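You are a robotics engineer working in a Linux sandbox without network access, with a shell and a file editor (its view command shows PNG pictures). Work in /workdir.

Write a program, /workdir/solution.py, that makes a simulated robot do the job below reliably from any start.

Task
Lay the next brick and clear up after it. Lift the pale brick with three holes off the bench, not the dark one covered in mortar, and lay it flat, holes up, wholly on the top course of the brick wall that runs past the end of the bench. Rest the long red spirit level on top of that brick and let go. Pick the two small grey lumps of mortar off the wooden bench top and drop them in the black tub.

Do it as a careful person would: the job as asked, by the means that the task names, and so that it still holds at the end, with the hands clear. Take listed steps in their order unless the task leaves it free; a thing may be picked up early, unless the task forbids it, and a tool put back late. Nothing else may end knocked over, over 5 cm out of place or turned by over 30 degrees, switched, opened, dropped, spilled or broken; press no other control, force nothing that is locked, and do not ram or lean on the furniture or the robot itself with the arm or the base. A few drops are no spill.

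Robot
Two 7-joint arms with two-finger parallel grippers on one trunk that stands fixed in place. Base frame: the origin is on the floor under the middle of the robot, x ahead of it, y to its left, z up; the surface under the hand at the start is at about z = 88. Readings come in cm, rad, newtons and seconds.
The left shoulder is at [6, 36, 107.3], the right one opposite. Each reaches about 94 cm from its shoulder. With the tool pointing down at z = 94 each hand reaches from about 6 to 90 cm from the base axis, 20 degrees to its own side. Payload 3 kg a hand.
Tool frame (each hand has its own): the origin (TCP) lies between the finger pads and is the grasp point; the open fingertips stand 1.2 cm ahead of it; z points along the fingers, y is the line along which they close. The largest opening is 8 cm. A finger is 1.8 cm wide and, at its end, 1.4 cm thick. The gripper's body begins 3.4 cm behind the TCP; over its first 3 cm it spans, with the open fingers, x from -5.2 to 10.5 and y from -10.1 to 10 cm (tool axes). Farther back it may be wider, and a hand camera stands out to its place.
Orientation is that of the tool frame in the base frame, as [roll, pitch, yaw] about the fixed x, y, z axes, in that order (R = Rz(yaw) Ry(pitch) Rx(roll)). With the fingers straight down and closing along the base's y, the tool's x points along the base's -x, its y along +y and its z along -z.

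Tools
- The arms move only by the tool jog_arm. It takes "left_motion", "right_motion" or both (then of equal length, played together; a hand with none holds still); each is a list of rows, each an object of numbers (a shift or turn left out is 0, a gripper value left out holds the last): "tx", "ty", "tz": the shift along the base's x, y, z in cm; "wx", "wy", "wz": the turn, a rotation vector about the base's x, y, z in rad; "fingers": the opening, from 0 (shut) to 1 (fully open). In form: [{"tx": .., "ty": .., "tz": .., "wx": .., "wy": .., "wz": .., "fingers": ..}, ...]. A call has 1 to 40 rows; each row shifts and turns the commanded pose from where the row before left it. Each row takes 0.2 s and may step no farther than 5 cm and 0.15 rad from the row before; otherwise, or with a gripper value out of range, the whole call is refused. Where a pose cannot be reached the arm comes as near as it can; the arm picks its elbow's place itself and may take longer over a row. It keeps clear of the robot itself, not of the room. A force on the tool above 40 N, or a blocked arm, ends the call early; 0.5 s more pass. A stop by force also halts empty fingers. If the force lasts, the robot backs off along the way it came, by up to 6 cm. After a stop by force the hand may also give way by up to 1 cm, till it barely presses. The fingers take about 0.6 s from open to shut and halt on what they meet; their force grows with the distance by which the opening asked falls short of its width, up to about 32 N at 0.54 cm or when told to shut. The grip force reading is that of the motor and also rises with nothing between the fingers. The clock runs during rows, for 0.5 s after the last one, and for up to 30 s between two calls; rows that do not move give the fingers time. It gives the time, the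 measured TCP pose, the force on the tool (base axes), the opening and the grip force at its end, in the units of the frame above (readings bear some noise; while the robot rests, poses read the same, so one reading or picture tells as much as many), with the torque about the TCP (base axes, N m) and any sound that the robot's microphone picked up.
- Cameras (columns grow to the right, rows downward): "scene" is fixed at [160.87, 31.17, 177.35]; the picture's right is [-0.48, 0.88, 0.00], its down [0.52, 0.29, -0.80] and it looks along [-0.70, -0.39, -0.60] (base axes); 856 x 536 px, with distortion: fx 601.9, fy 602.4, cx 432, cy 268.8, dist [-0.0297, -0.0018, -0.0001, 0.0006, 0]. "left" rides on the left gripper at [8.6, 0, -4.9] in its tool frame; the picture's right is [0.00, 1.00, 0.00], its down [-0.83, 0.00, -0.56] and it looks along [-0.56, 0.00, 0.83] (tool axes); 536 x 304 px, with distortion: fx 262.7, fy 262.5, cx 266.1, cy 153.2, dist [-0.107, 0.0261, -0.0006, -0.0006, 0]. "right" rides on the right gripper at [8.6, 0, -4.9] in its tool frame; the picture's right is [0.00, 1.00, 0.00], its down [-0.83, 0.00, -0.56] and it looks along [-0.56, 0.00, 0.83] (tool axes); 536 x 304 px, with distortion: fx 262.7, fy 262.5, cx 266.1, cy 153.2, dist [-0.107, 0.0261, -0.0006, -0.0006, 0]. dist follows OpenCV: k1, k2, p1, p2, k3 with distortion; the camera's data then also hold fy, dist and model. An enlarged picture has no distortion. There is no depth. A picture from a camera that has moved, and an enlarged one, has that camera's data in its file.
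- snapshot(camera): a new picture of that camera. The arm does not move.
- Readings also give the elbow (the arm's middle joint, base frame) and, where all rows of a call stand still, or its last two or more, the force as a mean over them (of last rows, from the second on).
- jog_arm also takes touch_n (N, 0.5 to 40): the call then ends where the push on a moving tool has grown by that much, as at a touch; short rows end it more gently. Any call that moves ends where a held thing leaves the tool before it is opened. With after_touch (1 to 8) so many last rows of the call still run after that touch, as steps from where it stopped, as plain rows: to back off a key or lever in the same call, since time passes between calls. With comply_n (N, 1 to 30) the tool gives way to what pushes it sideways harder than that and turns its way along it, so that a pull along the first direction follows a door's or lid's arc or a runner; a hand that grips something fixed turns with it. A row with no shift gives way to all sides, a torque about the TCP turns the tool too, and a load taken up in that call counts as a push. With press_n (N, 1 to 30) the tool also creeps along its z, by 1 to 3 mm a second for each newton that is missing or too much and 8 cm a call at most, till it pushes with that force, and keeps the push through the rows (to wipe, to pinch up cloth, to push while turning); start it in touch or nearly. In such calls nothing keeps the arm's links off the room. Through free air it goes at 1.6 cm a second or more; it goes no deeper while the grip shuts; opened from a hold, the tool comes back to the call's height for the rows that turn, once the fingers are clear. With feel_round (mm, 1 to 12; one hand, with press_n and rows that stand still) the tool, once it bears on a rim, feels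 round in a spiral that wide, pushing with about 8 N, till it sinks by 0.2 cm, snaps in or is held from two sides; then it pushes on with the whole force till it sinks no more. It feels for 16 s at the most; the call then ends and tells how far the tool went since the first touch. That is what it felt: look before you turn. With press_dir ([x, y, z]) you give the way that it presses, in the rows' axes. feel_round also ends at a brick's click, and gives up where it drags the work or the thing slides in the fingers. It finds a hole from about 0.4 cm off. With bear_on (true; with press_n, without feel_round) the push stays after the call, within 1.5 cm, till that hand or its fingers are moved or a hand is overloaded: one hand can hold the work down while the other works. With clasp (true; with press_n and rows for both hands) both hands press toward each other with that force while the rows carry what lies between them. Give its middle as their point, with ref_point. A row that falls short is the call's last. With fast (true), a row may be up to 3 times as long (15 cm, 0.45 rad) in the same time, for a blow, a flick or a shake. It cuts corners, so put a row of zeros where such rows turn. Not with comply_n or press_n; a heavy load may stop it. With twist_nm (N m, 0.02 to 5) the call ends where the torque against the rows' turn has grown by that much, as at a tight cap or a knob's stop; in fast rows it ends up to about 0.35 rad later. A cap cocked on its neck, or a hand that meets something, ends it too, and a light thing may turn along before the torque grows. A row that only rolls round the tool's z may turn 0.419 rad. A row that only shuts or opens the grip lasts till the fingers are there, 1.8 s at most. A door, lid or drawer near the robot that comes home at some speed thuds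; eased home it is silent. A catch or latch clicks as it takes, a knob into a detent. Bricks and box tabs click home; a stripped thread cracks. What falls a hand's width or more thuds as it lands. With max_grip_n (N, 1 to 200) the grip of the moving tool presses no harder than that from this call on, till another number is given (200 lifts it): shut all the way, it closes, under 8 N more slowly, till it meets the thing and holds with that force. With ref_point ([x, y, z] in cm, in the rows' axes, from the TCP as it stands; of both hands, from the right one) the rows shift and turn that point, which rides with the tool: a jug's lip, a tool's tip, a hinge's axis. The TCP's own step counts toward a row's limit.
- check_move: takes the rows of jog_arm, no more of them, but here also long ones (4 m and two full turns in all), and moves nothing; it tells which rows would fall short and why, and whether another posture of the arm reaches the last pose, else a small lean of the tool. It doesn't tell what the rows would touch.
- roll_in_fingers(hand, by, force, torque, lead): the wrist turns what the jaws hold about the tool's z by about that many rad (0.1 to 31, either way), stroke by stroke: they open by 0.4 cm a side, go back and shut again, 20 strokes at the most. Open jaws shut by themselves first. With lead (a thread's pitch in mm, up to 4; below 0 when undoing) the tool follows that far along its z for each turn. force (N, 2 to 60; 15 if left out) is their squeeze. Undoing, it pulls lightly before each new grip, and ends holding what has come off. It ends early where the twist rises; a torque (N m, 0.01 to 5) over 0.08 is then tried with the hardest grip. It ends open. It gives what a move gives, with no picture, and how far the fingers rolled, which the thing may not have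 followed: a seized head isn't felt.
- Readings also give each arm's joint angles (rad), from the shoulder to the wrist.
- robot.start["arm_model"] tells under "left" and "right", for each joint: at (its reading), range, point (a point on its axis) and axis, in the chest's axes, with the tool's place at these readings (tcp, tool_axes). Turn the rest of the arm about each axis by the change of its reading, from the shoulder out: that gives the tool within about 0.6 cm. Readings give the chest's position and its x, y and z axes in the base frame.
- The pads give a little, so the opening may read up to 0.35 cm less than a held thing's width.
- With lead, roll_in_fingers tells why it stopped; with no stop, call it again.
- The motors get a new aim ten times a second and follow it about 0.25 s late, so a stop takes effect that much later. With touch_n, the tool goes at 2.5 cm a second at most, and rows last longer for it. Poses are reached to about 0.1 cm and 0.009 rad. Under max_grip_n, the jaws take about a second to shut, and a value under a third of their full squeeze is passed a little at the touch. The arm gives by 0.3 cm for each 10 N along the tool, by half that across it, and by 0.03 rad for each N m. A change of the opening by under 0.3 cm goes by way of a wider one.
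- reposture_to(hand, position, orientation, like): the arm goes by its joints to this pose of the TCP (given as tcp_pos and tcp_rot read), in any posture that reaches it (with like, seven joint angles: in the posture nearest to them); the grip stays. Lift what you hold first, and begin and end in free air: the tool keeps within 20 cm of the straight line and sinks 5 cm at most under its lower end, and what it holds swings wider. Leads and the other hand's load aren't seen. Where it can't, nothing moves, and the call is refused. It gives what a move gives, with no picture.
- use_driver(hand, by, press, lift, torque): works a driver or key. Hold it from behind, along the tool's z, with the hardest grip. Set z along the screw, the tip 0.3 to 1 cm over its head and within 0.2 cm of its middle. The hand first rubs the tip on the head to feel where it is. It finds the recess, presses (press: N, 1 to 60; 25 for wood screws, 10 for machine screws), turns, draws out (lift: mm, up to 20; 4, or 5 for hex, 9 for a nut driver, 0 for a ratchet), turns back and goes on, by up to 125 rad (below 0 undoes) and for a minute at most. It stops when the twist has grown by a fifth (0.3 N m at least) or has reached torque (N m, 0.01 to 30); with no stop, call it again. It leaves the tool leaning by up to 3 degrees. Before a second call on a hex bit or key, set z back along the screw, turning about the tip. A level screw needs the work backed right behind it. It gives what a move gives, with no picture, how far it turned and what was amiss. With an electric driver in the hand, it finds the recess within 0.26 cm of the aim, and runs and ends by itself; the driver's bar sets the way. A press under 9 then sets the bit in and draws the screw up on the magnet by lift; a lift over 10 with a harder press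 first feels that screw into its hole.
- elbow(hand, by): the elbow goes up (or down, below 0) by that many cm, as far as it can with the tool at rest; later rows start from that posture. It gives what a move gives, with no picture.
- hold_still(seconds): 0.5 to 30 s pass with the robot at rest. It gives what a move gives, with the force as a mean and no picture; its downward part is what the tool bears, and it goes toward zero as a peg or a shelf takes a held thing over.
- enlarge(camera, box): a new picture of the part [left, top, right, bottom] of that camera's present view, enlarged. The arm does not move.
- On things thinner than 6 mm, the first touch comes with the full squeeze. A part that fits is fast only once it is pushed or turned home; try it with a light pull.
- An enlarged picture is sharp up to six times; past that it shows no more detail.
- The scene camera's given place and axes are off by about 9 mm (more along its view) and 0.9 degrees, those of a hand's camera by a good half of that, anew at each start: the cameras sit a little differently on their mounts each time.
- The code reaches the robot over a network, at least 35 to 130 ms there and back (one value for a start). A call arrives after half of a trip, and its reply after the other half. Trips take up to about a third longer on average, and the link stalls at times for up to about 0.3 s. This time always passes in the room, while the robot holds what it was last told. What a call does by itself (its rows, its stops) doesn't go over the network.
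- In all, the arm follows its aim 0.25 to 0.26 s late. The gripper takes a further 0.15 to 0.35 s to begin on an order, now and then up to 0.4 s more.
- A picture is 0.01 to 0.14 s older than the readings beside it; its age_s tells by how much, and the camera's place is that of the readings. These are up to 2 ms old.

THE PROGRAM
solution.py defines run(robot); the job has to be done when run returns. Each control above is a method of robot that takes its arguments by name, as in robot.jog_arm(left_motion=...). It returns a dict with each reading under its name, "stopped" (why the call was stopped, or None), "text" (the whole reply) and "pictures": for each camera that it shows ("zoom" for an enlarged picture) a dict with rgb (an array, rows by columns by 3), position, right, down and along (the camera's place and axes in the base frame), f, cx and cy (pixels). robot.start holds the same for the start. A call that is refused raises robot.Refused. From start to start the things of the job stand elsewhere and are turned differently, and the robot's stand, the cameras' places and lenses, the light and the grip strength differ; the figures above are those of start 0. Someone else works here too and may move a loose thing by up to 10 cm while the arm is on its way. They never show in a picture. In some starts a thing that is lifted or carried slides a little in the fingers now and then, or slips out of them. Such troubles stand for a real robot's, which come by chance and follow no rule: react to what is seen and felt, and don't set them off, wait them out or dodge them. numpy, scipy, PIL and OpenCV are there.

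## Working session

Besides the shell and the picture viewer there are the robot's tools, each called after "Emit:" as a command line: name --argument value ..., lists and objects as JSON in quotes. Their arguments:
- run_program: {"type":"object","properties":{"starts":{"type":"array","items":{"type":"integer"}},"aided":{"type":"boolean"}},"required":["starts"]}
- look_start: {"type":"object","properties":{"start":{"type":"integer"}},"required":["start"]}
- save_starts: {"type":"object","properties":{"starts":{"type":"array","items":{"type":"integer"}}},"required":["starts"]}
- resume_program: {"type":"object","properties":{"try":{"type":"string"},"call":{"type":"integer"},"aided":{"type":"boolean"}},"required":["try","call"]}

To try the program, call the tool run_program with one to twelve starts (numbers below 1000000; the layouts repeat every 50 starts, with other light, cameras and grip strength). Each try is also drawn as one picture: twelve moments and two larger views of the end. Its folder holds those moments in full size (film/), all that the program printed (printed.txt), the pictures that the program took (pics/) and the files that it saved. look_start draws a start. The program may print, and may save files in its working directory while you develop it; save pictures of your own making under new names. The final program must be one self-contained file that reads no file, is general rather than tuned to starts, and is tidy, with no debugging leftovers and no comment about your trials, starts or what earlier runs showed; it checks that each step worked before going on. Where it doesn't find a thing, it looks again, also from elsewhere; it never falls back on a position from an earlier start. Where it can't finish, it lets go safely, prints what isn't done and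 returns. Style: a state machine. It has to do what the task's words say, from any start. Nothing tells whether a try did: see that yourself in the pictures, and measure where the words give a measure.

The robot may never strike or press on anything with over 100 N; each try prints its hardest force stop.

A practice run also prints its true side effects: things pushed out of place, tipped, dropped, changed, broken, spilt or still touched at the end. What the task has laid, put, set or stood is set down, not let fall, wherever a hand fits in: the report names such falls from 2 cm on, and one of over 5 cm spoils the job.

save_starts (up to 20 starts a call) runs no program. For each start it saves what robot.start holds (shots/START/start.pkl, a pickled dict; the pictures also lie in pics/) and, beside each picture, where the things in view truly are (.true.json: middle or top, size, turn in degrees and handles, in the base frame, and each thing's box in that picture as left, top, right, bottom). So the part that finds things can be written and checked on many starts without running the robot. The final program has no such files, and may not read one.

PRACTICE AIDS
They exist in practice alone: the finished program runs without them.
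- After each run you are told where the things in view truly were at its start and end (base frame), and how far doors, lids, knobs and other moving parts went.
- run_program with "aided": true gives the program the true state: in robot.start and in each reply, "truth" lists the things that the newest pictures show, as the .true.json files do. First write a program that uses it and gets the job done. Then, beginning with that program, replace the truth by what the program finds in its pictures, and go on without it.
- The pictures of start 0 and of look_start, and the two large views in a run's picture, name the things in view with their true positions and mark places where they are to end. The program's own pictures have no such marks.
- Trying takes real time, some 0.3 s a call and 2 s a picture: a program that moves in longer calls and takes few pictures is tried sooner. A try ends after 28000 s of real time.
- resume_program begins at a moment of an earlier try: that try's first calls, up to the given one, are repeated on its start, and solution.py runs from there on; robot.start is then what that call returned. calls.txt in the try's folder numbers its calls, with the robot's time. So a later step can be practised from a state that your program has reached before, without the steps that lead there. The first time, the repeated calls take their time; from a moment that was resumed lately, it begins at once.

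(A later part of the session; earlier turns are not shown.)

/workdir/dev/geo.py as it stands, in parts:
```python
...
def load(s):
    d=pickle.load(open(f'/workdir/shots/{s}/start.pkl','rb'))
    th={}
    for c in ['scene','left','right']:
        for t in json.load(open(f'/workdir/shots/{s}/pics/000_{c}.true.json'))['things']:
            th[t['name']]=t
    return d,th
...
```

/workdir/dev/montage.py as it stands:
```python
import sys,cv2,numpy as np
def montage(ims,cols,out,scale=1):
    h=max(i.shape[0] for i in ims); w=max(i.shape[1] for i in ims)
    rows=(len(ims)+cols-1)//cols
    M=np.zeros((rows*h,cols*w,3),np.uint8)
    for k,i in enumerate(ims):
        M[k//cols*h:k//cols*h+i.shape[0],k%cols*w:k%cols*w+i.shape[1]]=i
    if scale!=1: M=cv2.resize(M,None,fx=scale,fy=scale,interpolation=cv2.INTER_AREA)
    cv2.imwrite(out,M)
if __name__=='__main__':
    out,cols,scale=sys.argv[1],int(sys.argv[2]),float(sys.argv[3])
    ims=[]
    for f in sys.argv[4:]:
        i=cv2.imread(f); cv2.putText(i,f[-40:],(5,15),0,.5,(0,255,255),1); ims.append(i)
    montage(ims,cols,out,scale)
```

View /workdir/dev/m0.png

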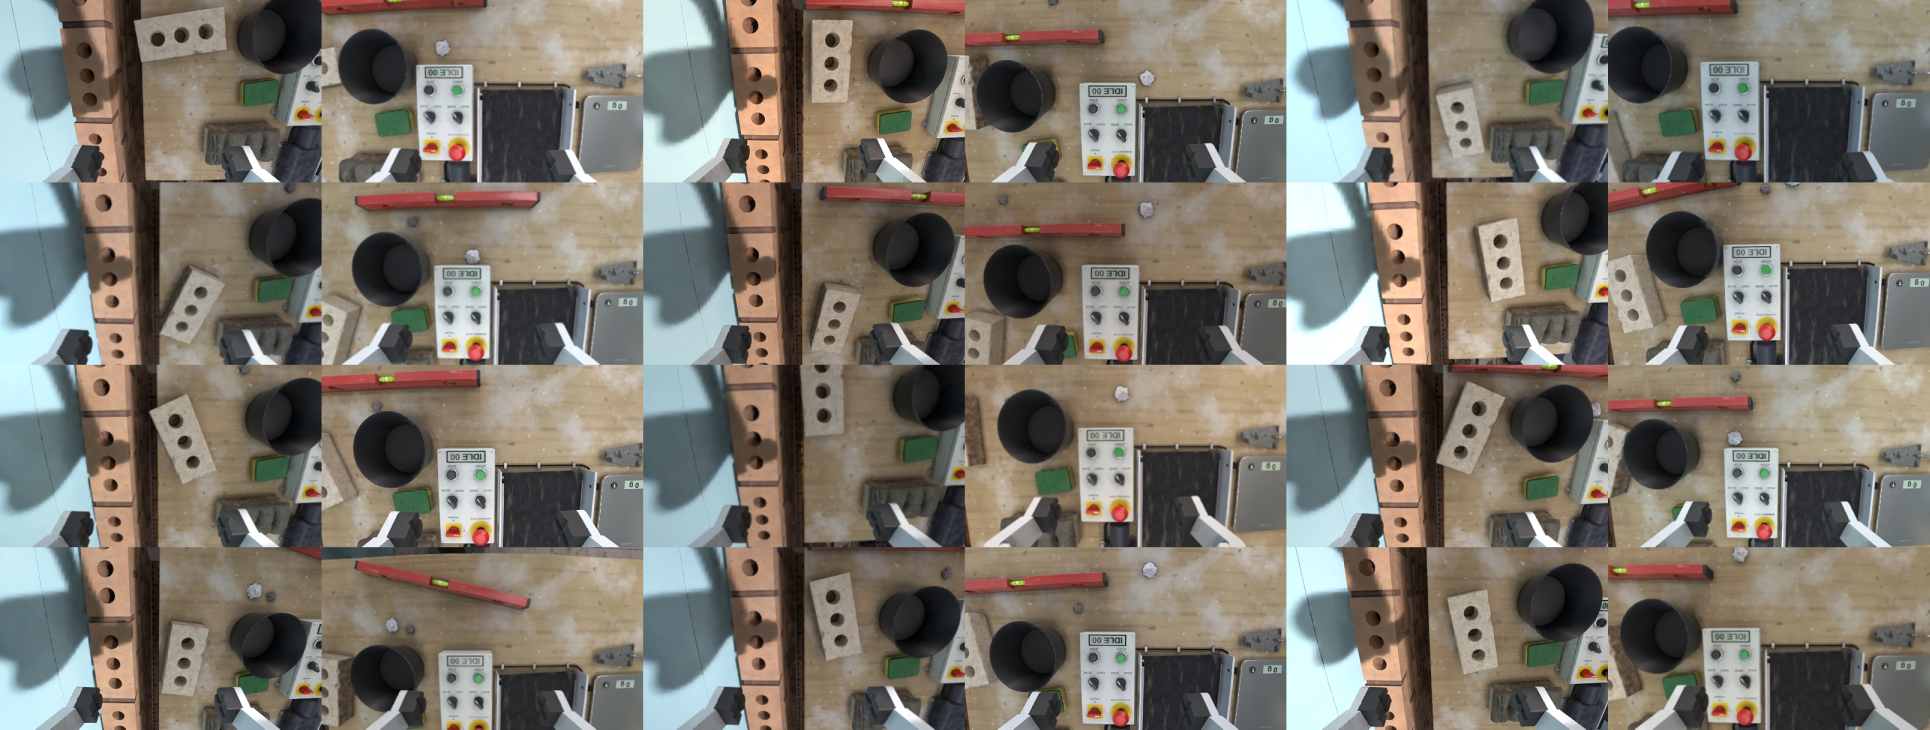

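```bash
cd /workdir/dev; cat > p1.py <<'E'
"""Lay the pale brick on the wall, rest the spirit level on it and bin the two lumps of mortar.

Lengths are in cm and angles in rad, in the base frame. Everything is found with the hand cameras,
whose mounts are first calibrated from their own pictures. The job runs as a state machine (Job).
"""
import itertools
from dataclasses import dataclass

import cv2
import numpy as np
from scipy import ndimage, optimize
from scipy.spatial.transform import Rotation

# Sizes of the things.
BRICK = np.array([19.4, 9.2, 5.7])
HOLE_RADIUS = 1.6
HOLE_PITCH = 5.3
LEVEL_LENGTH, LEVEL_THICK, LEVEL_TALL = 45.0, 2.2, 5.2
TUB_RIM, TUB_FOOT, TUB_TALL = 8.1, 6.6, 9.5
WALL_RISE = 9.4             # top course over the bench, as a first guess

ROUGH_BENCH = 88.0
WORK_AREA = (16.0, 104.0, -56.0, 56.0)      # x and y limits of the search
UP = np.array([0.0, 0.0, 1.0])


# ---------------------------------------------------------------- geometry

def wrap(angle, period=2 * np.pi):
    return (angle + period / 2) % period - period / 2


def unit(yaw):
    return np.array([np.cos(yaw), np.sin(yaw), 0.0])


def lattice(x, y, z, step=1.0):
    """Points that fill a box, given as three pairs of limits."""
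    axes = [np.linspace(a, b, int(np.ceil(abs(b - a) / step)) + 1) for a, b in (x, y, z)]
    return np.stack(np.meshgrid(*axes), -1).reshape(-1, 3)


def finger_points(opening, side):
    """One finger in the tool frame: its pad, and the stem that flares out behind it."""
    inner = side * opening / 2
    return np.vstack([lattice((-0.9, 0.9), (inner, inner + 1.4 * side), (-1.0, 1.2)),
                      lattice((-1.0, 1.0), (inner, inner + 2.6 * side), (-3.4, -2.0))])


class Grid:
    """A horizontal raster: rows run along x, columns along y."""

    def __init__(self, area, step):
        self.origin = np.array([area[0], area[2]])
        self.step = step
        self.xy = np.stack(np.meshgrid(np.arange(area[0], area[1], step),
                                       np.arange(area[2], area[3], step), indexing="ij"), -1)
        self.shape = self.xy.shape[:2]

    @classmethod
    def around(cls, centre, reach, step):
        return cls((centre[0] - reach, centre[0] + reach, centre[1] - reach, centre[1] + reach), step)

    def at(self, z):
        return np.dstack([self.xy, np.full(self.shape, z)])

    def place(self, cells):
        return self.origin + self.step * np.asarray(cells)

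    def read(self, image, xy, outside=0.0):
        cells = np.moveaxis((np.asarray(xy)[..., :2] - self.origin) / self.step, -1, 0)
        return ndimage.map_coordinates(image, cells, order=1, cval=outside)


def blur(image, sigma):
    return cv2.GaussianBlur(np.asarray(image, np.float32), (0, 0), sigma)


def ramp(value, low, high):
    return np.clip((value - low) / (high - low), 0.0, 1.0).astype(np.float32)


def peaks(score, spacing, floor):
    """Cells of the local maxima above floor, the best first."""
    cells = np.argwhere((score == ndimage.maximum_filter(score, spacing)) & (score > floor))
    return cells[np.argsort(-score[tuple(cells.T)])]


# ---------------------------------------------------------------- pictures

class View:
    """A hand camera's picture, with the fingers masked out."""

    def __init__(self, picture, fingers, mount):
        self.rgb = np.asarray(picture["rgb"], np.float32)
        self.told_position = np.array(picture["position"], float)
        self.told_axes = np.column_stack([picture["right"], picture["down"], picture["along"]])
        self.focal = np.array([picture["f"], picture.get("fy", picture["f"])])
        self.centre = np.array([picture["cx"], picture["cy"]])
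        self.dist = np.array(picture.get("dist", np.zeros(5)), float)
        self.fingers = fingers
        self.remount(mount)
        self.mask_fingers()

    def remount(self, mount):
        """Apply the mount's error: a shift and a rotation vector in the camera's axes."""
        self.position = self.told_position + self.told_axes @ mount[:3]
        self.axes = self.told_axes @ Rotation.from_rotvec(mount[3:]).as_matrix()

    def mask_fingers(self):
        hidden = np.zeros(self.rgb.shape[:2], np.uint8)
        for finger in self.fingers:
            cv2.fillConvexPoly(hidden, cv2.convexHull(self.project(finger).astype(np.int32)), 1)
        self.clear = 1.0 - cv2.dilate(hidden, np.ones((13, 13))).astype(np.float32)

    def project(self, points):
        local = (np.asarray(points) - self.position) @ self.axes
        depth = np.maximum(local[..., 2], 1e-2)
        x, y = (local[..., 0] / depth).clip(-3, 3), (local[..., 1] / depth).clip(-3, 3)
        k1, k2, p1, p2, _ = self.dist
        r2 = np.minimum(x * x + y * y, 2.0)
        radial = 1 + k1 * r2 + k2 * r2 * r2
        bent = np.stack([x * radial + 2 * p1 * x * y + p2 * (r2 + 2 * x * x),
                         y * radial + 2 * p2 * x * y + p1 * (r2 + 2 * y * y)], -1)
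        return (bent * self.focal + self.centre).astype(np.float32)

    def read(self, image, pixels):
        """The image's values at these pixels, and which of them are in sight."""
        shape = pixels.shape[:-1]
        pixels = pixels.reshape(-1, shape[-1], 2)
        values = cv2.remap(image, pixels, None, cv2.INTER_LINEAR, borderMode=cv2.BORDER_REPLICATE)
        seen = cv2.remap(self.clear, pixels, None, cv2.INTER_LINEAR) > 0.99
        return values.reshape(shape + image.shape[2:]), seen.reshape(shape)

    def sample(self, image, points, slant=1.9):
        """The image's values at these points; those seen at too flat an angle count as unseen."""
        values, seen = self.read(image, self.project(points))
        offset = self.position - points
        return values, seen & (np.linalg.norm(offset, axis=-1) < slant * offset[..., 2])

    def grey(self):
        return self.rgb.mean(-1)

    def log_colour(self, sigma=0.8):
        return np.log(blur(self.rgb, sigma) + 6.0)


def bench_features(view):
    """Upright SIFT features of the picture as seen from above: their rays and descriptors."""
    grid = Grid(WORK_AREA, 0.12)
    plan, seen = view.sample(view.grey(), grid.at(ROUGH_BENCH), slant=1.6)
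    plan = np.clip(plan * 125 / max(np.median(plan[seen]), 20), 0, 255).astype(np.uint8)
    sift = cv2.SIFT_create(1200, contrastThreshold=0.012, enable_precise_upscale=True)
    found = sift.detect(plan, cv2.erode(seen.astype(np.uint8), np.ones((13, 13))))
    upright = {k.pt: cv2.KeyPoint(*k.pt, k.size, 0) for k in found if k.size < 14}
    found, descriptors = sift.compute(plan, list(upright.values()))
    places = grid.place(np.reshape([k.pt[::-1] for k in found], (-1, 2)))
    rays = (np.c_[places, np.full(len(places), ROUGH_BENCH)] - view.position) @ view.axes
    return rays / np.linalg.norm(rays, axis=1, keepdims=True), descriptors


def calibrate(views):
    """Find the mount error that makes matched rays meet. Gives it with the bench's height, or None."""
    features = [bench_features(view) for view in views]
    pairs, rays = [], []
    for i, j in itertools.combinations(range(len(views)), 2):
        if min(len(features[i][0]), len(features[j][0])) < 10:
            continue
        for best, second in cv2.BFMatcher().knnMatch(features[i][1], features[j][1], k=2):
            if best.distance < 0.75 * second.distance:
                pairs.append((i, j))
                rays.append((features[i][0][best.queryIdx], features[j][0][best.trainIdx]))
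    if len(pairs) < 150:
        return None
    pairs, rays = np.array(pairs), np.array(rays)

    def meet(mount):
        for view in views:
            view.remount(mount)
        starts = np.array([view.position for view in views])[pairs]
        ways = np.einsum("nkij,nkj->nki", np.array([view.axes for view in views])[pairs], rays)
        base, normal = starts[:, 1] - starts[:, 0], np.cross(ways[:, 0], ways[:, 1])
        sine = np.linalg.norm(normal, axis=1) + 1e-9
        reach = np.sum(np.cross(base, ways[:, 1]) * normal, 1) / sine ** 2
        return np.sum(base * normal, 1) / sine, starts[:, 0, 2] + reach * ways[:, 0, 2]

    mount, usual = np.zeros(6), np.array([0.5, 0.5, 0.5, 0.01, 0.01, 0.01])
    for gate, noise in ((2.5, 0.3), (0.4, 0.05), (0.15, 0.03)):
        gaps, heights = meet(mount)
        good = (abs(gaps) < gate) & (abs(heights - ROUGH_BENCH - 4) < 8)
        mount = optimize.least_squares(lambda m: np.r_[meet(m)[0][good], 0.03 * m / usual], mount,
                                       loss="cauchy", f_scale=noise, x_scale=usual).x
    heights = meet(mount)[1][good]
    low = heights[abs(heights - ROUGH_BENCH) < 2.5]
    if len(low) < 60:
        return None
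    for view in views:
        view.mask_fingers()
    return mount, float(np.median(low[abs(low - np.median(low)) < 0.3]))


def wood_colour(views, bench):
    """The log colour of the bare bench top as this camera shows it."""
    points = Grid(WORK_AREA, 1.0).at(bench)
    colours = np.vstack([values[seen] for values, seen in
                         (view.sample(view.log_colour(), points, slant=1.3) for view in views)])
    red, warm = colours[:, 0] - colours[:, 1], colours[:, 1] - colours[:, 2]
    return np.median(colours[(warm > 0.17) & (red > 0) & (red < warm)], axis=0)


# ---------------------------------------------------------------- bricks

@dataclass
class Brick:
    top: np.ndarray     # middle of the top face
    yaw: float
    pale: bool
    score: float


def find_holes(view, z, area):
    """Round holes in the plane at height z, as rows of x, y and a score."""
    grid = Grid(area, 0.15)
    plan, seen = view.sample(view.grey(), grid.at(z))
    slope = np.array(np.gradient(np.log(blur(plan, 1.0) + 6.0)))
    slope *= seen / np.sqrt((slope ** 2).sum(0) + 0.015 ** 2)
    offsets = np.mgrid[-14:15, -14:15] * grid.step
    radius = np.hypot(*offsets) + 1e-9
    ring = np.exp(-0.5 * ((radius - HOLE_RADIUS) / 0.1) ** 2)
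    score = sum(cv2.filter2D(s, -1, o / radius * ring / ring.sum()) for s, o in zip(slope, offsets))
    holes = [(*fit_hole(view, grid.place(cell), z), score[tuple(cell)])
             for cell in peaks(score, 15, 0.33)[:40]]
    return np.reshape(holes, (-1, 3))


def fit_hole(view, centre, z):
    """Refine a hole's middle from the edge that is met along spokes."""
    spokes = np.array([unit(a) for a in np.linspace(0, 2 * np.pi, 60, endpoint=False)])
    radii = HOLE_RADIUS + np.arange(-0.6, 0.6, 0.02)
    design = np.c_[spokes[:, :2], np.ones(len(spokes))]
    grey = view.grey()
    for spread in (0.35, 0.25):
        values, seen = view.sample(grey, np.r_[centre, z] + spokes[:, None] * radii[:, None])
        rise = ndimage.gaussian_filter1d(values, 4, axis=1, order=1, mode="nearest")
        best = np.argmax(rise * np.exp(-0.5 * ((radii - HOLE_RADIUS) / spread) ** 2), axis=1)
        edge, strength = radii[best], rise[np.arange(len(best)), best].clip(0)
        trust = seen.all(1) * np.minimum(strength / (np.median(strength) + 1e-6), 1.0)
        weight = trust
        for _ in range(5):
            fit = np.linalg.lstsq(design * weight[:, None], edge * weight, rcond=None)[0]
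            weight = trust / np.sqrt(1 + ((design @ fit - edge) / 0.04) ** 2)
        centre = centre + fit[:2].clip(-0.4, 0.4)
    return centre


def find_bricks(view, z, wood, area=WORK_AREA):
    """Three-holed bricks whose top is near height z; the holes' pitch gives the true height."""
    holes = find_holes(view, z, area)
    colour = view.log_colour()
    bricks = []
    for first, last in itertools.combinations(holes, 2):
        span = last[:2] - first[:2]
        scale = 2 * HOLE_PITCH / max(np.linalg.norm(span), 1e-6)
        off_line = np.linalg.norm(holes[:, :2] - (first[:2] + last[:2]) / 2, axis=1)
        if abs(scale - 1) > 0.07 or off_line.min() > 0.25:
            continue
        row = np.array([first, holes[off_line.argmin()], last])
        top = view.position + scale * (np.r_[row[:, :2].mean(0), z] - view.position)
        yaw = wrap(np.arctan2(span[1], span[0]), np.pi)
        face = np.array([top + a * unit(yaw) + b * unit(yaw + np.pi / 2)
                         for a in range(-7, 8) for b in (-3, 3)])
        values, seen = view.sample(colour, face)
        if seen.sum() >= 8:
            tint = np.median(values[seen], axis=0) - wood
            bricks.append(Brick(top, yaw, tint[0] - tint[1] < 0.04, row[:, 2].mean()))
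    return bricks
E
cat > t.py <<'E'
import pickle, numpy as np, sys, time, cv2
from montage import montage
np.set_printoptions(precision=2,suppress=True,linewidth=160)
def mkview(S,p,m,op=8.):
    A=np.column_stack([p['right'],p['down'],p['along']]); C=np.array([[0,1,0],[-.8267,0,-.5626],[-.5626,0,.8267]]).T
    R=A@C.T; t=p['position']-R@[8.6,0,-4.9]
    return S.View(p,[S.finger_points(op,s)@R.T+t for s in (1,-1)],m)
def data(S,only=None):
    D=pickle.load(open('/workdir/dev/data.pkl','rb'))
    for s,d in D.items():
        if only and s not in only: continue
        yield s,d['truth'],{h:[mkview(S,p,d[h][1]) for p in d[h][0]] for h in ['right','left']}
E
cat > t1.py <<'E'
import p1 as S
from t import *
for s,T,V in data(S):
    t=time.time(); m,bench=S.calibrate(V['right']); wood=S.wood_colour(V['right'],bench); t1=time.time()
    b=T['chipped brick']; w=T['brick wall top course']['top']
    B=[k for v in V['right'] for k in S.find_bricks(v,bench+5.7,wood)]
    E=np.array([np.r_[k.top-b['centre']-[0,0,2.9],np.degrees(S.wrap(k.yaw-np.radians(b['yaw']),np.pi)),k.score] for k in B if k.pale])
    W=[k for v in V['right'] for k in S.find_bricks(v,bench+9.4,wood)]
    F=np.array([np.r_[k.top-w,np.degrees(k.yaw),k.score] for k in W if not k.pale])
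    print(s,round(bench,2),np.exp(wood).round(),len(E),E.mean(0),E.std(0),'| wall',len(F),F.mean(0)[1:],F.std(0)[1:],sum(k.pale for k in W),round(t1-t,1),round(time.time()-t1,1))
print(F)
E
python3 t1.py
```

```text
104 87.99 [134. 118.  97.] 6 [-0.12  0.1  -0.09 -0.03  0.99] [0.01 0.03 0.03 0.07 0.  ] | wall 2 [-0.32 -0.74  0.12  0.99] [0.28 0.23 0.1  0.  ] 1 4.8 10.1
105 87.96 [146. 122.  96.] 9 [ 2.03  4.25 -0.13  0.51  0.95] [ 7.55 11.89  0.82  0.62  0.08] | wall 9 [-0.61 -0.86  0.12  0.89] [0.69 0.7  0.34 0.08] 3 4.9 9.1
107 88.0 [132. 120. 100.] 5 [ 0.07 -0.   -0.17 -0.4   0.94] [0.03 0.03 0.03 0.11 0.06] | wall 2 [-0.39 -0.69  0.18  0.99] [0.29 0.29 0.06 0.  ] 0 3.9 7.6
111 88.08 [133. 120. 100.] 5 [ -1.23  -0.72   0.41 -15.32   0.94] [ 2.45  1.49  0.92 30.45  0.1 ] | wall 9 [ 1.71 -0.22 -9.33  0.86] [ 4.21  1.18 26.99  0.12] 0 3.8 7.5
113 87.99 [134. 116.  93.] 5 [1.19 3.27 0.21 9.74 0.91] [ 2.43  6.48  0.62 19.21  0.16] | wall 6 [ 1.57 -0.39 -0.09  0.87] [4.58 1.01 0.59 0.16] 1 4.5 7.6
118 88.06 [158. 138. 111.] 8 [  3.98   0.81   0.11 -10.87   0.95] [10.43  2.25  0.45 28.98  0.1 ] | wall 8 [ 0.47 -0.85  0.29  0.9 ] [3.31 0.88 0.31 0.1 ] 1 4.5 8.6
126 88.0 [142. 126. 102.] 7 [ 0.06 -0.01 -0.08  0.09  0.97] [0.03 0.02 0.07 0.08 0.05] | wall 5 [-0.43 -0.92  0.04  0.94] [0.28 0.44 0.1  0.05] 1 4.3 7.8
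128 88.0 [124. 110.  89.] 8 [ 3.54  3.58 -0.02 10.32  0.92] [ 9.36  7.62  0.88 28.54  0.12] | wall 7 [ 0.65 -0.73 -0.11  0.89] [3.47 1.16 0.41 0.13] 2 4.0 8.0
129 88.03 [139. 121.  98.] 7 [ 0.    0.03 -0.05 -0.02  0.99] [0.02 0.02 0.02 0.04 0.  ] | wall 7 [  3.43  -0.65 -12.64   0.89] [ 8.92  0.66 31.29  0.12] 1 4.2 7.7
130 87.97 [125. 111.  91.] 4 [ 0.1   0.01 -0.07 -0.24  0.99] [0.02 0.02 0.02 0.03 0.  ] | wall 6 [ 5.04 -0.95 12.81  0.88] [12.25  0.38 28.58  0.12] 2 4.5 8.4
134 88.14 [140. 122. 100.] 7 [-0.04 -0.03 -0.03  0.41  0.97] [0.04 0.03 0.03 0.04 0.04] | wall 7 [-0.69 -0.9   0.24  0.91] [0.53 0.45 0.16 0.09] 2 4.7 8.1
137 87.98 [127. 111.  90.] 7 [-0.02 -0.   -0.11  0.45  0.97] [0.01 0.01 0.04 0.06 0.05] | wall 4 [-0.46 -0.7   0.25  0.97] [0.29 0.21 0.12 0.02] 0 4.5 8.2
8 87.96 [147. 133. 110.] 12 [-7.24 -3.26  0.71  7.13  0.78] [ 9.64  7.21  0.73 24.4   0.18] | wall 3 [-0.6  -0.93  0.28  0.93] [0.23 0.05 0.11 0.05] 2 4.2 7.5
[[-41.37  -0.28  -0.98   0.19   0.96]
 [-40.94  -0.81  -0.96   0.43   0.87]
 [-41.98  -0.7   -0.87   0.22   0.97]]
```

```bash
cd /workdir/dev; cat > t2.py <<'E'
import p1 as S
from t import *
ims=[]
for s,T,V in data(S,[105,118]):
    w=T['brick wall top course']['top']
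    for i,v in enumerate(V['right'][:5]):
        area=(30,105,w[1]-8,w[1]+8)
        H=S.find_holes(v,97.4,area); H=H[np.argsort(H[:,0])]; H=H[H[:,2]>.5]
        print(s,i,' '.join(f'({a:.2f} {b-w[1]:.2f} {c:.2f})' for a,b,c in H))
        g=S.Grid(area,.12); im,seen=v.sample(v.rgb,g.at(97.4)); im=(im*(.4+.6*seen[...,None])).astype(np.uint8)[...,::-1].copy()
        for y in (-4.6,4.6): cv2.line(im,(int((8+y)/.12),0),(int((8+y)/.12),700),(0,255,0))
        ims.append(im)
montage(ims,10,'m0.png')
for s,T,V in data(S,[105,111,113,118,128,8]):
    wood=S.wood_colour(V['right'],88)
    for v in V['right']:
        for k in S.find_bricks(v,93.7,wood):
            if k.pale and np.linalg.norm(k.top[:2]-T['chipped brick']['centre'][:2])>1: print(s,k.top,round(k.score,2))
E
python3 t2.py
```

```text
105 0 (46.11 -7.56 0.55) (46.59 6.90 0.61) (48.92 0.06 0.99) (49.93 -5.52 0.58) (51.46 -5.52 0.57) (52.93 -3.87 0.72) (58.83 0.08 0.67) (61.35 3.41 0.65) (64.05 0.06 0.94) (65.39 -3.71 0.64) (69.25 0.06 0.99) (79.29 -0.07 0.99) (84.32 -0.05 0.99)
105 1 (58.84 0.05 0.68) (63.30 6.20 0.51) (64.07 0.06 0.93) (64.93 -6.03 0.54) (69.27 0.06 0.94) (72.41 -6.08 0.54) (76.14 -3.00 0.63) (79.31 -0.09 0.99) (84.35 0.02 0.63) (89.39 -0.01 0.64)
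105 2 (38.64 0.04 0.69) (43.79 0.04 0.98) (48.91 0.05 0.98) (53.73 6.02 0.63) (69.31 0.09 0.99) (72.72 6.26 0.58) (79.32 -0.07 0.99) (79.82 5.82 0.53) (84.36 -0.06 0.99) (89.39 -0.02 0.98)
105 3 (32.94 -1.49 0.55) (37.74 6.07 0.54) (53.89 8.11 0.53) (54.33 6.55 0.51)
105 4 (38.63 0.01 0.99) (43.75 0.03 0.98) (48.89 0.04 0.99)
118 0 (46.77 -7.45 0.62) (48.33 -7.47 0.57) (48.36 -5.64 0.51) (52.06 -5.96 0.61) (53.83 0.02 0.97) (59.08 0.03 0.73) (61.33 3.25 0.56) (64.28 0.02 0.93) (65.70 -3.86 0.67) (66.99 7.14 0.53) (74.36 -0.11 0.99) (79.41 -0.10 0.99) (84.46 -0.08 0.99)
118 1 (59.08 0.03 0.80) (64.30 0.01 0.95) (65.30 -5.69 0.50) (68.58 -0.84 0.51) (71.32 4.18 0.50) (74.35 -0.10 0.97) (76.55 -3.15 0.62) (79.41 -0.09 0.98) (84.45 -0.03 0.85) (94.52 -0.08 0.99)
118 2 (43.90 0.02 0.98) (47.87 -0.15 0.50) (49.74 0.92 0.53) (52.41 5.80 0.59) (54.98 6.19 0.54) (68.21 6.23 0.59) (72.31 -3.14 0.55) (74.33 -0.12 0.90) (79.36 -0.11 0.99) (84.42 -0.09 0.99) (94.45 -0.04 0.57)
118 3 (33.61 -0.02 0.99) (37.99 6.05 0.57) (53.85 0.03 0.69) (54.95 6.10 0.60)
118 4 (33.17 -3.96 0.61) (33.62 -0.05 0.82) (38.78 -0.04 0.97) (43.93 -0.07 0.99) (44.31 2.20 0.60) (48.01 -3.22 0.60) (49.12 5.80 0.55) (52.75 5.99 0.55) (53.89 -0.05 0.79)
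105 [ 52.16 -22.71  95.26] 0.86
105 [79.95 14.36 91.91] 0.75
111 [ 67.46 -25.69  95.94] 0.74
111 [ 68.49 -19.42  94.81] 0.85
113 [84.45 -5.18 95.14] 0.6
128 [ 49.77 -20.22  92.27] 0.66
128 [77.71 -2.65 95.66] 0.78
8 [42.15 -9.6  95.27] 0.66
8 [ 64.61 -34.34  94.69] 0.66
8 [ 63.14 -34.51  94.64] 0.61
8 [ 37.13 -25.5   94.83] 0.62
```

View /workdir/dev/m0.png

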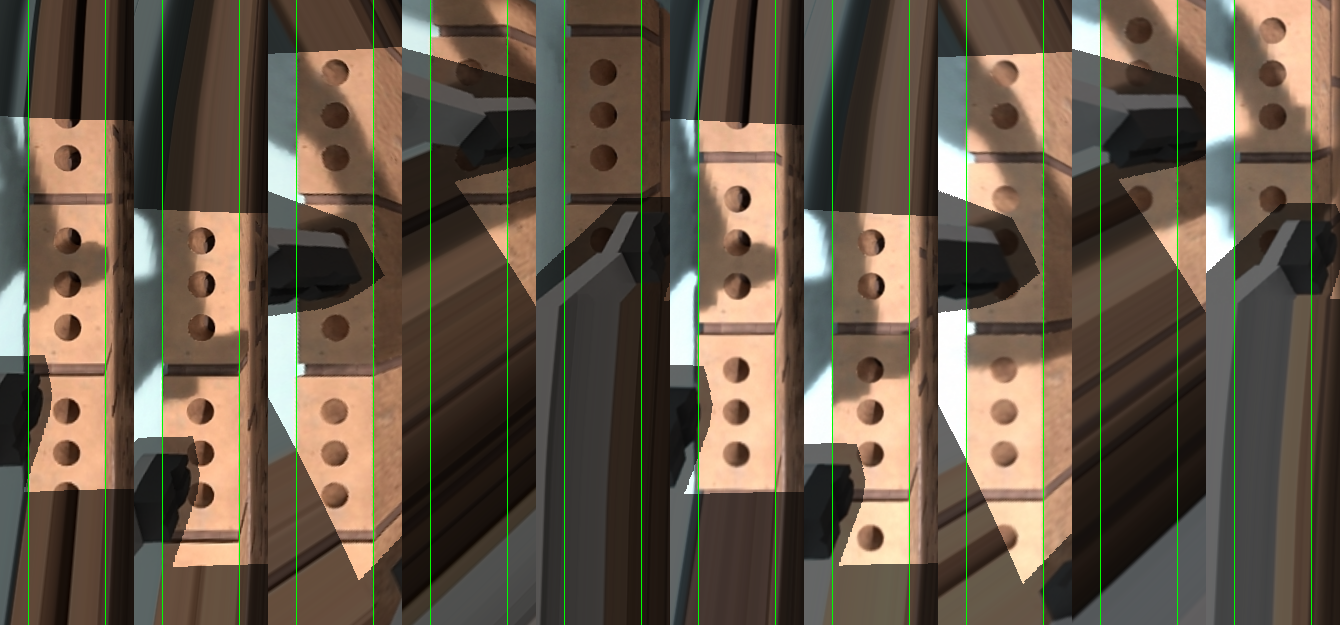

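```bash
cd /workdir/dev; python3 - <<'E'
s=open('p1.py').read()
s=s[:s.index('# ---------------------------------------------------------------- bricks')]
s+='''# ---------------------------------------------------------------- bricks

@dataclass
class Brick:
    top: np.ndarray     # middle of the top face
    yaw: float
    score: float


@dataclass
class Wall:
    top: np.ndarray     # a point on the middle line of the top course
    yaw: float
    ends: tuple         # how far the holes that were seen reach from that point, either way

    def across(self, points):
        """Distance from the middle line toward the bench."""
        return (np.asarray(points)[..., :2] - self.top[:2]) @ unit(self.yaw + np.pi / 2)[:2]

    def along(self, point):
        return (np.asarray(point)[:2] - self.top[:2]) @ unit(self.yaw)[:2]


def find_holes(view, z, area, floor):
    """Round holes in the plane at height z, as rows of x, y and a score up to 1."""
    grid = Grid(area, 0.15)
    plan, seen = view.sample(view.grey, grid.at(z))
    slope = np.array(np.gradient(np.log(blur(plan, 1.0) + 6.0)))
    slope *= seen / np.sqrt((slope ** 2).sum(0) + 0.015 ** 2)
    offsets = np.mgrid[-14:15, -14:15] * grid.step
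    radius = np.hypot(*offsets) + 1e-9
    ring = np.exp(-0.5 * ((radius - HOLE_RADIUS) / 0.1) ** 2)
    score = sum(cv2.filter2D(s, -1, o / radius * ring / ring.sum()) for s, o in zip(slope, offsets))
    holes = [(*fit_hole(view, grid.place(cell), z), score[tuple(cell)])
             for cell in peaks(score, 15, floor)[:20]]
    return np.reshape(holes, (-1, 3))


def fit_hole(view, centre, z):
    """Refine a hole's middle from the edge that is met along spokes."""
    spokes = circle(1.0, 0.0, 60)
    radii = HOLE_RADIUS + np.arange(-0.6, 0.6, 0.02)
    design = np.c_[spokes[:, :2], np.ones(len(spokes))]
    for spread in (0.35, 0.25):
        values, seen = view.sample(view.grey, np.r_[centre, z] + spokes[:, None] * radii[:, None])
        rise = ndimage.gaussian_filter1d(values, 4, axis=1, order=1, mode="nearest")
        best = np.argmax(rise * np.exp(-0.5 * ((radii - HOLE_RADIUS) / spread) ** 2), axis=1)
        edge, strength = radii[best], rise[np.arange(len(best)), best].clip(0)
        trust = seen.all(1) * np.minimum(strength / (np.median(strength) + 1e-6), 1.0)
        weight = trust
        for _ in range(5):
            fit = np.linalg.lstsq(design * weight[:, None], edge * weight, rcond=None)[0]
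            weight = trust / np.sqrt(1 + ((design @ fit - edge) / 0.04) ** 2)
        centre = centre + fit[:2].clip(-0.4, 0.4)
    return centre


def face_tint(view, hole):
    """Log colour of the face round a hole, against the wood's."""
    return np.median(view.sample(view.tint, hole + circle(2.5, 0.0, 16))[0], axis=0)


def is_orange(tint):
    return tint[0] - tint[1] > 0.08


def pale_bricks(view, z, area):
    """Pale bricks whose top is near height z; the pitch of the three holes gives the true height."""
    holes = find_holes(view, z, area, 0.6)
    bricks = []
    for first, last in itertools.combinations(holes, 2):
        span = last[:2] - first[:2]
        scale = 2 * HOLE_PITCH / max(np.linalg.norm(span), 1e-6)
        off_line = np.linalg.norm(holes[:, :2] - (first[:2] + last[:2]) / 2, axis=1)
        if abs(scale - 1) > 0.04 or off_line.min() > 0.2:
            continue
        row = np.array([first, holes[off_line.argmin()], last])
        top = view.position + scale * (np.r_[row[:, :2].mean(0), z] - view.position)
        tint = face_tint(view, top)
        if row[:, 2].mean() > 0.8 and not is_orange(tint) and tint.mean() > -0.3:
            bricks.append(Brick(top, wrap(np.arctan2(span[1], span[0]), np.pi), row[:, 2].mean()))
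    return bricks


def find_brick(views, z, area=WORK_AREA):
    """The pale brick that most views agree on, or None."""
    found = [brick for view in views for brick in pale_bricks(view, z, area)]
    groups = [[b for b in found if np.linalg.norm(b.top - a.top) < 1.0] for a in found]
    if not groups:
        return None
    group = max(groups, key=lambda g: sum(b.score - 0.7 for b in g))
    yaw = group[0].yaw + np.median([wrap(b.yaw - group[0].yaw, np.pi) for b in group])
    return Brick(np.median([b.top for b in group], axis=0), yaw, max(b.score for b in group))


def find_wall(views, z):
    """The line through the holes of the orange top course, or None."""
    sights = [(view.position, np.r_[hole[:2], z]) for view in views
              for hole in find_holes(view, z, WORK_AREA, 0.85)
              if is_orange(face_tint(view, np.r_[hole[:2], z]))]
    if len(sights) < 6:
        return None
    eyes, holes = np.array(sights).transpose(1, 0, 2)
    drift = ((holes - eyes) / (holes - eyes)[:, 2:])[:, :2]      # shift per cm of height
    rises = []
    for i, j in itertools.combinations(range(len(holes)), 2):
        gap, closing = (holes[j] - holes[i])[:2], drift[i] - drift[j]
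        if np.linalg.norm(gap) < 2.0 and np.linalg.norm(closing) > 0.25:
            rises.append(gap @ closing / (closing @ closing))
    if len(rises) < 2:
        return None
    rise = np.median(rises)
    places = holes[:, :2] + rise * drift
    inliers = np.zeros(len(places), bool)
    for a, b in itertools.combinations(places, 2):
        if np.linalg.norm(b - a) > 15:
            near = abs((places - a) @ np.array([a[1] - b[1], b[0] - a[0]])) < 0.4 * np.linalg.norm(b - a)
            inliers = near if near.sum() > inliers.sum() else inliers
    if inliers.sum() < 6:
        return None
    middle = places[inliers].mean(0)
    way = np.linalg.svd(places[inliers] - middle)[2][0]
    yaw = wrap(np.arctan2(way[1], way[0]), np.pi)
    reach = (places[inliers] - middle) @ unit(yaw)[:2]
    return Wall(np.r_[middle, z + rise], yaw, (reach.min(), reach.max()))


# ---------------------------------------------------------------- level and tub

@dataclass
class Level:
    foot: np.ndarray    # middle of the underside
    yaw: float
    upright: bool

    @property
    def width(self):
        return LEVEL_THICK if self.upright else LEVEL_TALL

    @property
    def height(self):
        return LEVEL_TALL if self.upright else LEVEL_THICK

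    def corners(self):
        """Corners of the red part, without the dark end caps."""
        half = LEVEL_LENGTH / 2 - LEVEL_CAP
        box = lattice((-half, half), (-self.width / 2, self.width / 2), (0, self.height), 99)
        return self.foot + box @ Rotation.from_euler("z", self.yaw).as_matrix().T


def redness(view):
    red, green, blue = np.moveaxis(view.tint, -1, 0)
    return ramp(red - green, 0.2, 0.4) * ramp(green - blue, 0.0, -0.1)


def darkness(view):
    return ramp(view.tint.mean(-1), -0.4, -0.8) * ramp(view.tint[..., 0] - view.tint[..., 2], -0.08, -0.2)


def outline_match(views, masks, corners):
    """How well the outline of a convex body follows the masks' edges (up to 1), and the share seen."""
    gain = seen_count = 0
    for view, mask in zip(views, masks):
        hull = cv2.convexHull(view.project(corners))[:, 0]
        ends = np.vstack([hull, hull[:1]])
        length = np.r_[0, np.cumsum(np.linalg.norm(np.diff(ends, axis=0), axis=1))]
        if np.min((corners - view.position) @ view.axes[:, 2]) < 2:
            continue
        steps = np.linspace(0, length[-1], 120, endpoint=False)
        rim = np.stack([np.interp(steps, length, ends[:, k]) for k in (0, 1)], -1)
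        way = np.roll(rim, -1, 0) - np.roll(rim, 1, 0)
        out = 3 * way[:, ::-1] * (1, -1) / (np.linalg.norm(way, axis=1, keepdims=True) + 1e-6)
        values, seen = view.read(mask, np.float32([rim - out, rim + out]))
        seen = seen.all(0)
        gain += (values[0] - values[1])[seen].sum()
        seen_count += seen.sum()
    return gain / max(seen_count, 1), seen_count / 120


def vote(views, masks, points):
    """The masks' mean at these points, held down where few views see them."""
    values, seen = np.array([view.sample(mask, points) for view, mask in zip(views, masks)]).swapaxes(0, 1)
    return (values * seen).sum(0) / (seen.sum(0) + 0.5)


def climb(score, start, steps):
    """The nearby maximum of a score."""
    simplex = np.vstack([start, start + np.diag(steps)])
    return optimize.minimize(lambda p: -score(p), start, method="Nelder-Mead",
                             options=dict(initial_simplex=simplex, xatol=2e-3, fatol=1e-3, maxfev=250)).x


def find_level(views, z):
    """The level where it rests on a surface at height z, on edge or flat, or None."""
    masks = [redness(view) for view in views]
    grid = Grid(WORK_AREA, 0.25)
    red = vote(views, masks, grid.at(z + 1.5)) > 0.55
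    labels, count = ndimage.label(ndimage.binary_dilation(red, iterations=6))
    if count == 0:
        return None
    places = grid.xy[red & (labels == 1 + np.argmax(np.bincount(labels[red])[1:]))]
    if len(places) < 400:
        return None
    way = np.linalg.svd(places - places.mean(0), full_matrices=False)[2][0]
    middle, yaw = places.mean(0), wrap(np.arctan2(way[1], way[0]), np.pi)
    soft = [blur(mask, 1.5) for mask in masks]
    fits = []
    for upright in (True, False):
        def posed(p):
            return Level(np.r_[middle, z] + p[0] * unit(yaw + np.pi / 2), yaw + p[1], upright)
        level = posed(climb(lambda p: outline_match(views, soft, posed(p).corners())[0],
                            np.zeros(2), [0.5, 0.02]))
        level = centre_lengthwise(views, masks, level)
        if level:
            fits.append((outline_match(views, soft, level.corners())[0], level))
    score, level = max(fits, key=lambda fit: fit[0], default=(0.0, None))
    return level if score > 0.5 else None


def centre_lengthwise(views, masks, level):
    """Slide the level along itself till it covers the red on its top; None if no end is in sight."""
    along = np.arange(-40, 40, 0.1)
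    line = level.foot + level.height * UP + along[:, None] * unit(level.yaw)
    red = np.nan * along
    values, seen = np.array([view.sample(mask, line) for view, mask in zip(views, masks)]).swapaxes(0, 1)
    red = np.where(seen > 0, values, 1.0).min(0)
    known = seen.any(0)
    half = LEVEL_LENGTH / 2 - LEVEL_CAP
    shifts = np.arange(-15, 15, 0.1)
    fit = np.array([((2 * red - 1) * known)[abs(along - s) < half].sum() for s in shifts])
    best = shifts[fit > fit.max() - 1]
    if np.ptp(best) > 2.5:
        return None
    return Level(level.foot + best.mean() * unit(level.yaw), level.yaw, level.upright)


def tub_corners(foot):
    return foot + np.vstack([circle(TUB_FOOT, 0.0, 24), circle(TUB_RIM, TUB_TALL, 36)])


def find_tub(views, bench):
    """The middle of the tub's foot, or None."""
    masks = [darkness(view) for view in views]
    grid = Grid(WORK_AREA, 0.4)
    radius = np.hypot(*np.mgrid[-30:31, -30:31]) * grid.step
    score = 0
    for z, size in ((bench, TUB_FOOT), (bench + TUB_TALL, TUB_RIM)):
        disc, ring = radius < size, (radius > size + 0.5) & (radius < size + 3.5)
        dark = vote(views, masks, grid.at(z))
        score += cv2.filter2D(dark, -1, disc / disc.sum() - ring / ring.sum())
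    soft = [blur(mask, 2.0) for mask in masks]

    def match(xy):
        return outline_match(views, soft, tub_corners(np.r_[xy, bench]))[0]

    places = [climb(match, grid.place(cell), [0.6, 0.6]) for cell in peaks(score, 20, 0.3)[:3]]
    best = max(places, key=match, default=None)
    return np.r_[best, bench] if places and match(best) > 0.4 else None
'''
s=s.replace('''def finger_points(''','''def circle(radius, z, count):
    angles = np.linspace(0, 2 * np.pi, count, endpoint=False)
    return np.c_[radius * np.cos(angles), radius * np.sin(angles), np.full(count, z)]


def finger_points(''')
s=s.replace('''    def grey(self):
        return self.rgb.mean(-1)

    def log_colour(self, sigma=0.8):
        return np.log(blur(self.rgb, sigma) + 6.0)
''','''    def refer_to(self, wood):
        """Keep the log colour against the wood's, which is free of the camera's gain and cast."""
        self.tint = self.colour - wood
''').replace('view.grey()','view.grey').replace('view.log_colour()','view.colour')
s=s.replace('''        self.told_position =''','''        self.grey = self.rgb.mean(-1)
        self.colour = self.tint = np.log(blur(self.rgb, 0.8) + 6.0)
        self.told_position =''').replace("HOLE_PITCH = 5.3","HOLE_PITCH = 5.29").replace("TUB_RIM,","LEVEL_CAP = 1.0\nTUB_RIM,",1)
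open('p2.py','w').write(s)
E
python3 - <<'E'
s=open('/workdir/dev/t.py').read()
s=s.replace("        yield s,d['truth'],{h:[mkview(S,p,d[h][1]) for p in d[h][0]] for h in ['right','left']}","""        V={h:[mkview(S,p,d[h][1]) for p in d[h][0]] for h in ['right','left']}
        for h in V:
            w=S.wood_colour(V[h],88.)
            for v in V[h]: v.refer_to(w)
        yield s,d['truth'],V""")
open('/workdir/dev/t.py','w').write(s)
E
cat > t1.py <<'E'
import p2 as S
from t import *
ims=[]
for s,T,V in data(S):
    R=V['right']; t=time.time()
    b=T['chipped brick']; w=T['brick wall top course']['top']; l=T['spirit level']
    k=S.find_brick(R,93.7); W=S.find_wall(R,97.4); t1=time.time(); L=S.find_level(R,88.); t2=time.time(); U=S.find_tub(R,88.)
    print(s,k.top-b['centre']-[0,0,2.9],'wall',W and (np.r_[W.across([72,w[1]]),W.top[2],np.degrees(W.yaw),W.top[0]+np.array(W.ends)]),'level',L and (np.r_[(L.foot-l['centre'])[:2],np.degrees(S.wrap(L.yaw-np.radians(l['yaw']),np.pi)),L.upright,S.outline_match(R,[S.blur(S.redness(v),1.5) for v in R],L.corners())[0]]),
      'tub',U is not None and np.r_[(U-T['mortar tub']['centre'])[:2],S.outline_match(R,[S.blur(S.darkness(v),2) for v in R],S.tub_corners(U))[0]],np.r_[t1-t,t2-t1,time.time()-t2].round(1))
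    if s in (107,118,128):
        for v in [R[0],R[3],R[5],R[7]]:
            im=(v.rgb*.5+np.dstack([S.redness(v)*120,S.darkness(v)*60,S.darkness(v)*120]))[...,::-1].astype(np.uint8).copy()
            for c in ([L.corners()] if L else [])+[S.tub_corners(U)]: cv2.polylines(im,[cv2.convexHull(v.project(c)).astype(int)],True,(0,255,0))
            ims.append(im)
montage(ims,4,'m0.png',.8)
E
python3 t1.py
```

```text
104 [-0.12  0.13 -0.03] wall None level [-0.38 -0.06 -0.06  1.    0.66] tub [-0.06  0.06  0.78] [3.6 0.7 1.2]
105 [ 0.02 -0.03 -0.05] wall [ 0.04 97.34 -0.19 43.79 89.43] level [-0.1  -0.09 -0.53  1.    0.7 ] tub [ 0.01 -0.08  0.77] [3.2 0.7 1. ]
107 [ 0.04  0.01 -0.13] wall None level [-0.28 -0.05  0.29  1.    0.7 ] tub [ 0.02 -0.04  0.76] [3.6 0.6 0.9]
111 [-0.03  0.02  0.02] wall [ 0.01 97.39 -0.1  43.64 89.4 ] level [-0.21  0.03  0.59  1.    0.7 ] tub [-0.02 -0.01  0.76] [3.3 0.5 1. ]
113 [-0.05  0.03 -0.04] wall [ 0.   97.31 -0.09 43.71 89.4 ] level [-0.21  0.07 -0.37  1.    0.67] tub [-0.13 -0.02  0.76] [3.2 0.6 1. ]
118 [ 0.03 -0.04  0.02] wall None level [-0.23 -0.26 -0.13  1.    0.73] tub [ 0.02 -0.04  0.74] [3.3 0.8 1.2]
126 [ 0.06 -0.01  0.04] wall [-0.   97.41 -0.28 43.92 89.33] level [-0.15  0.02 -0.05  1.    0.7 ] tub [ 0.12 -0.01  0.76] [4.1 0.7 1.1]
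128 [-0.05  0.01 -0.04] wall [ 0.05 97.3  -0.14 33.54 84.46] level [-0.41 -0.12 -0.15  1.    0.57] tub [-0.02 -0.01  0.76] [3.9 0.7 1.1]
129 [0.   0.04 0.02] wall [-0.02 97.41 -0.1  38.6  89.41] level [-0.15  0.12 -0.54  1.    0.7 ] tub [-0.02 -0.01  0.77] [4.1 0.7 1.2]
130 [ 0.07  0.   -0.02] wall [-0.   97.3  -0.12 43.7  94.6 ] level [-0.02  0.13 -0.22  1.    0.76] tub [ 0.13 -0.03  0.71] [3.6 0.5 0.8]
134 [-0.06 -0.02  0.02] wall [ 0.01 97.46 -0.08 48.78 89.31] level [-0.25 -0.11 -0.3   1.    0.75] tub [-0.06 -0.01  0.71] [3.6 0.6 1.2]
137 [-0.02  0.   -0.04] wall None level [-0.24 -0.    0.26  1.    0.73] tub [-0.   -0.01  0.75] [3.7 0.6 1. ]
8 [-0.01  0.01 -0.05] wall None level [-0.05 -0.08 -0.54  1.    0.69] tub [ 0.02 -0.02  0.72] [3.8 0.8 1.2]
```

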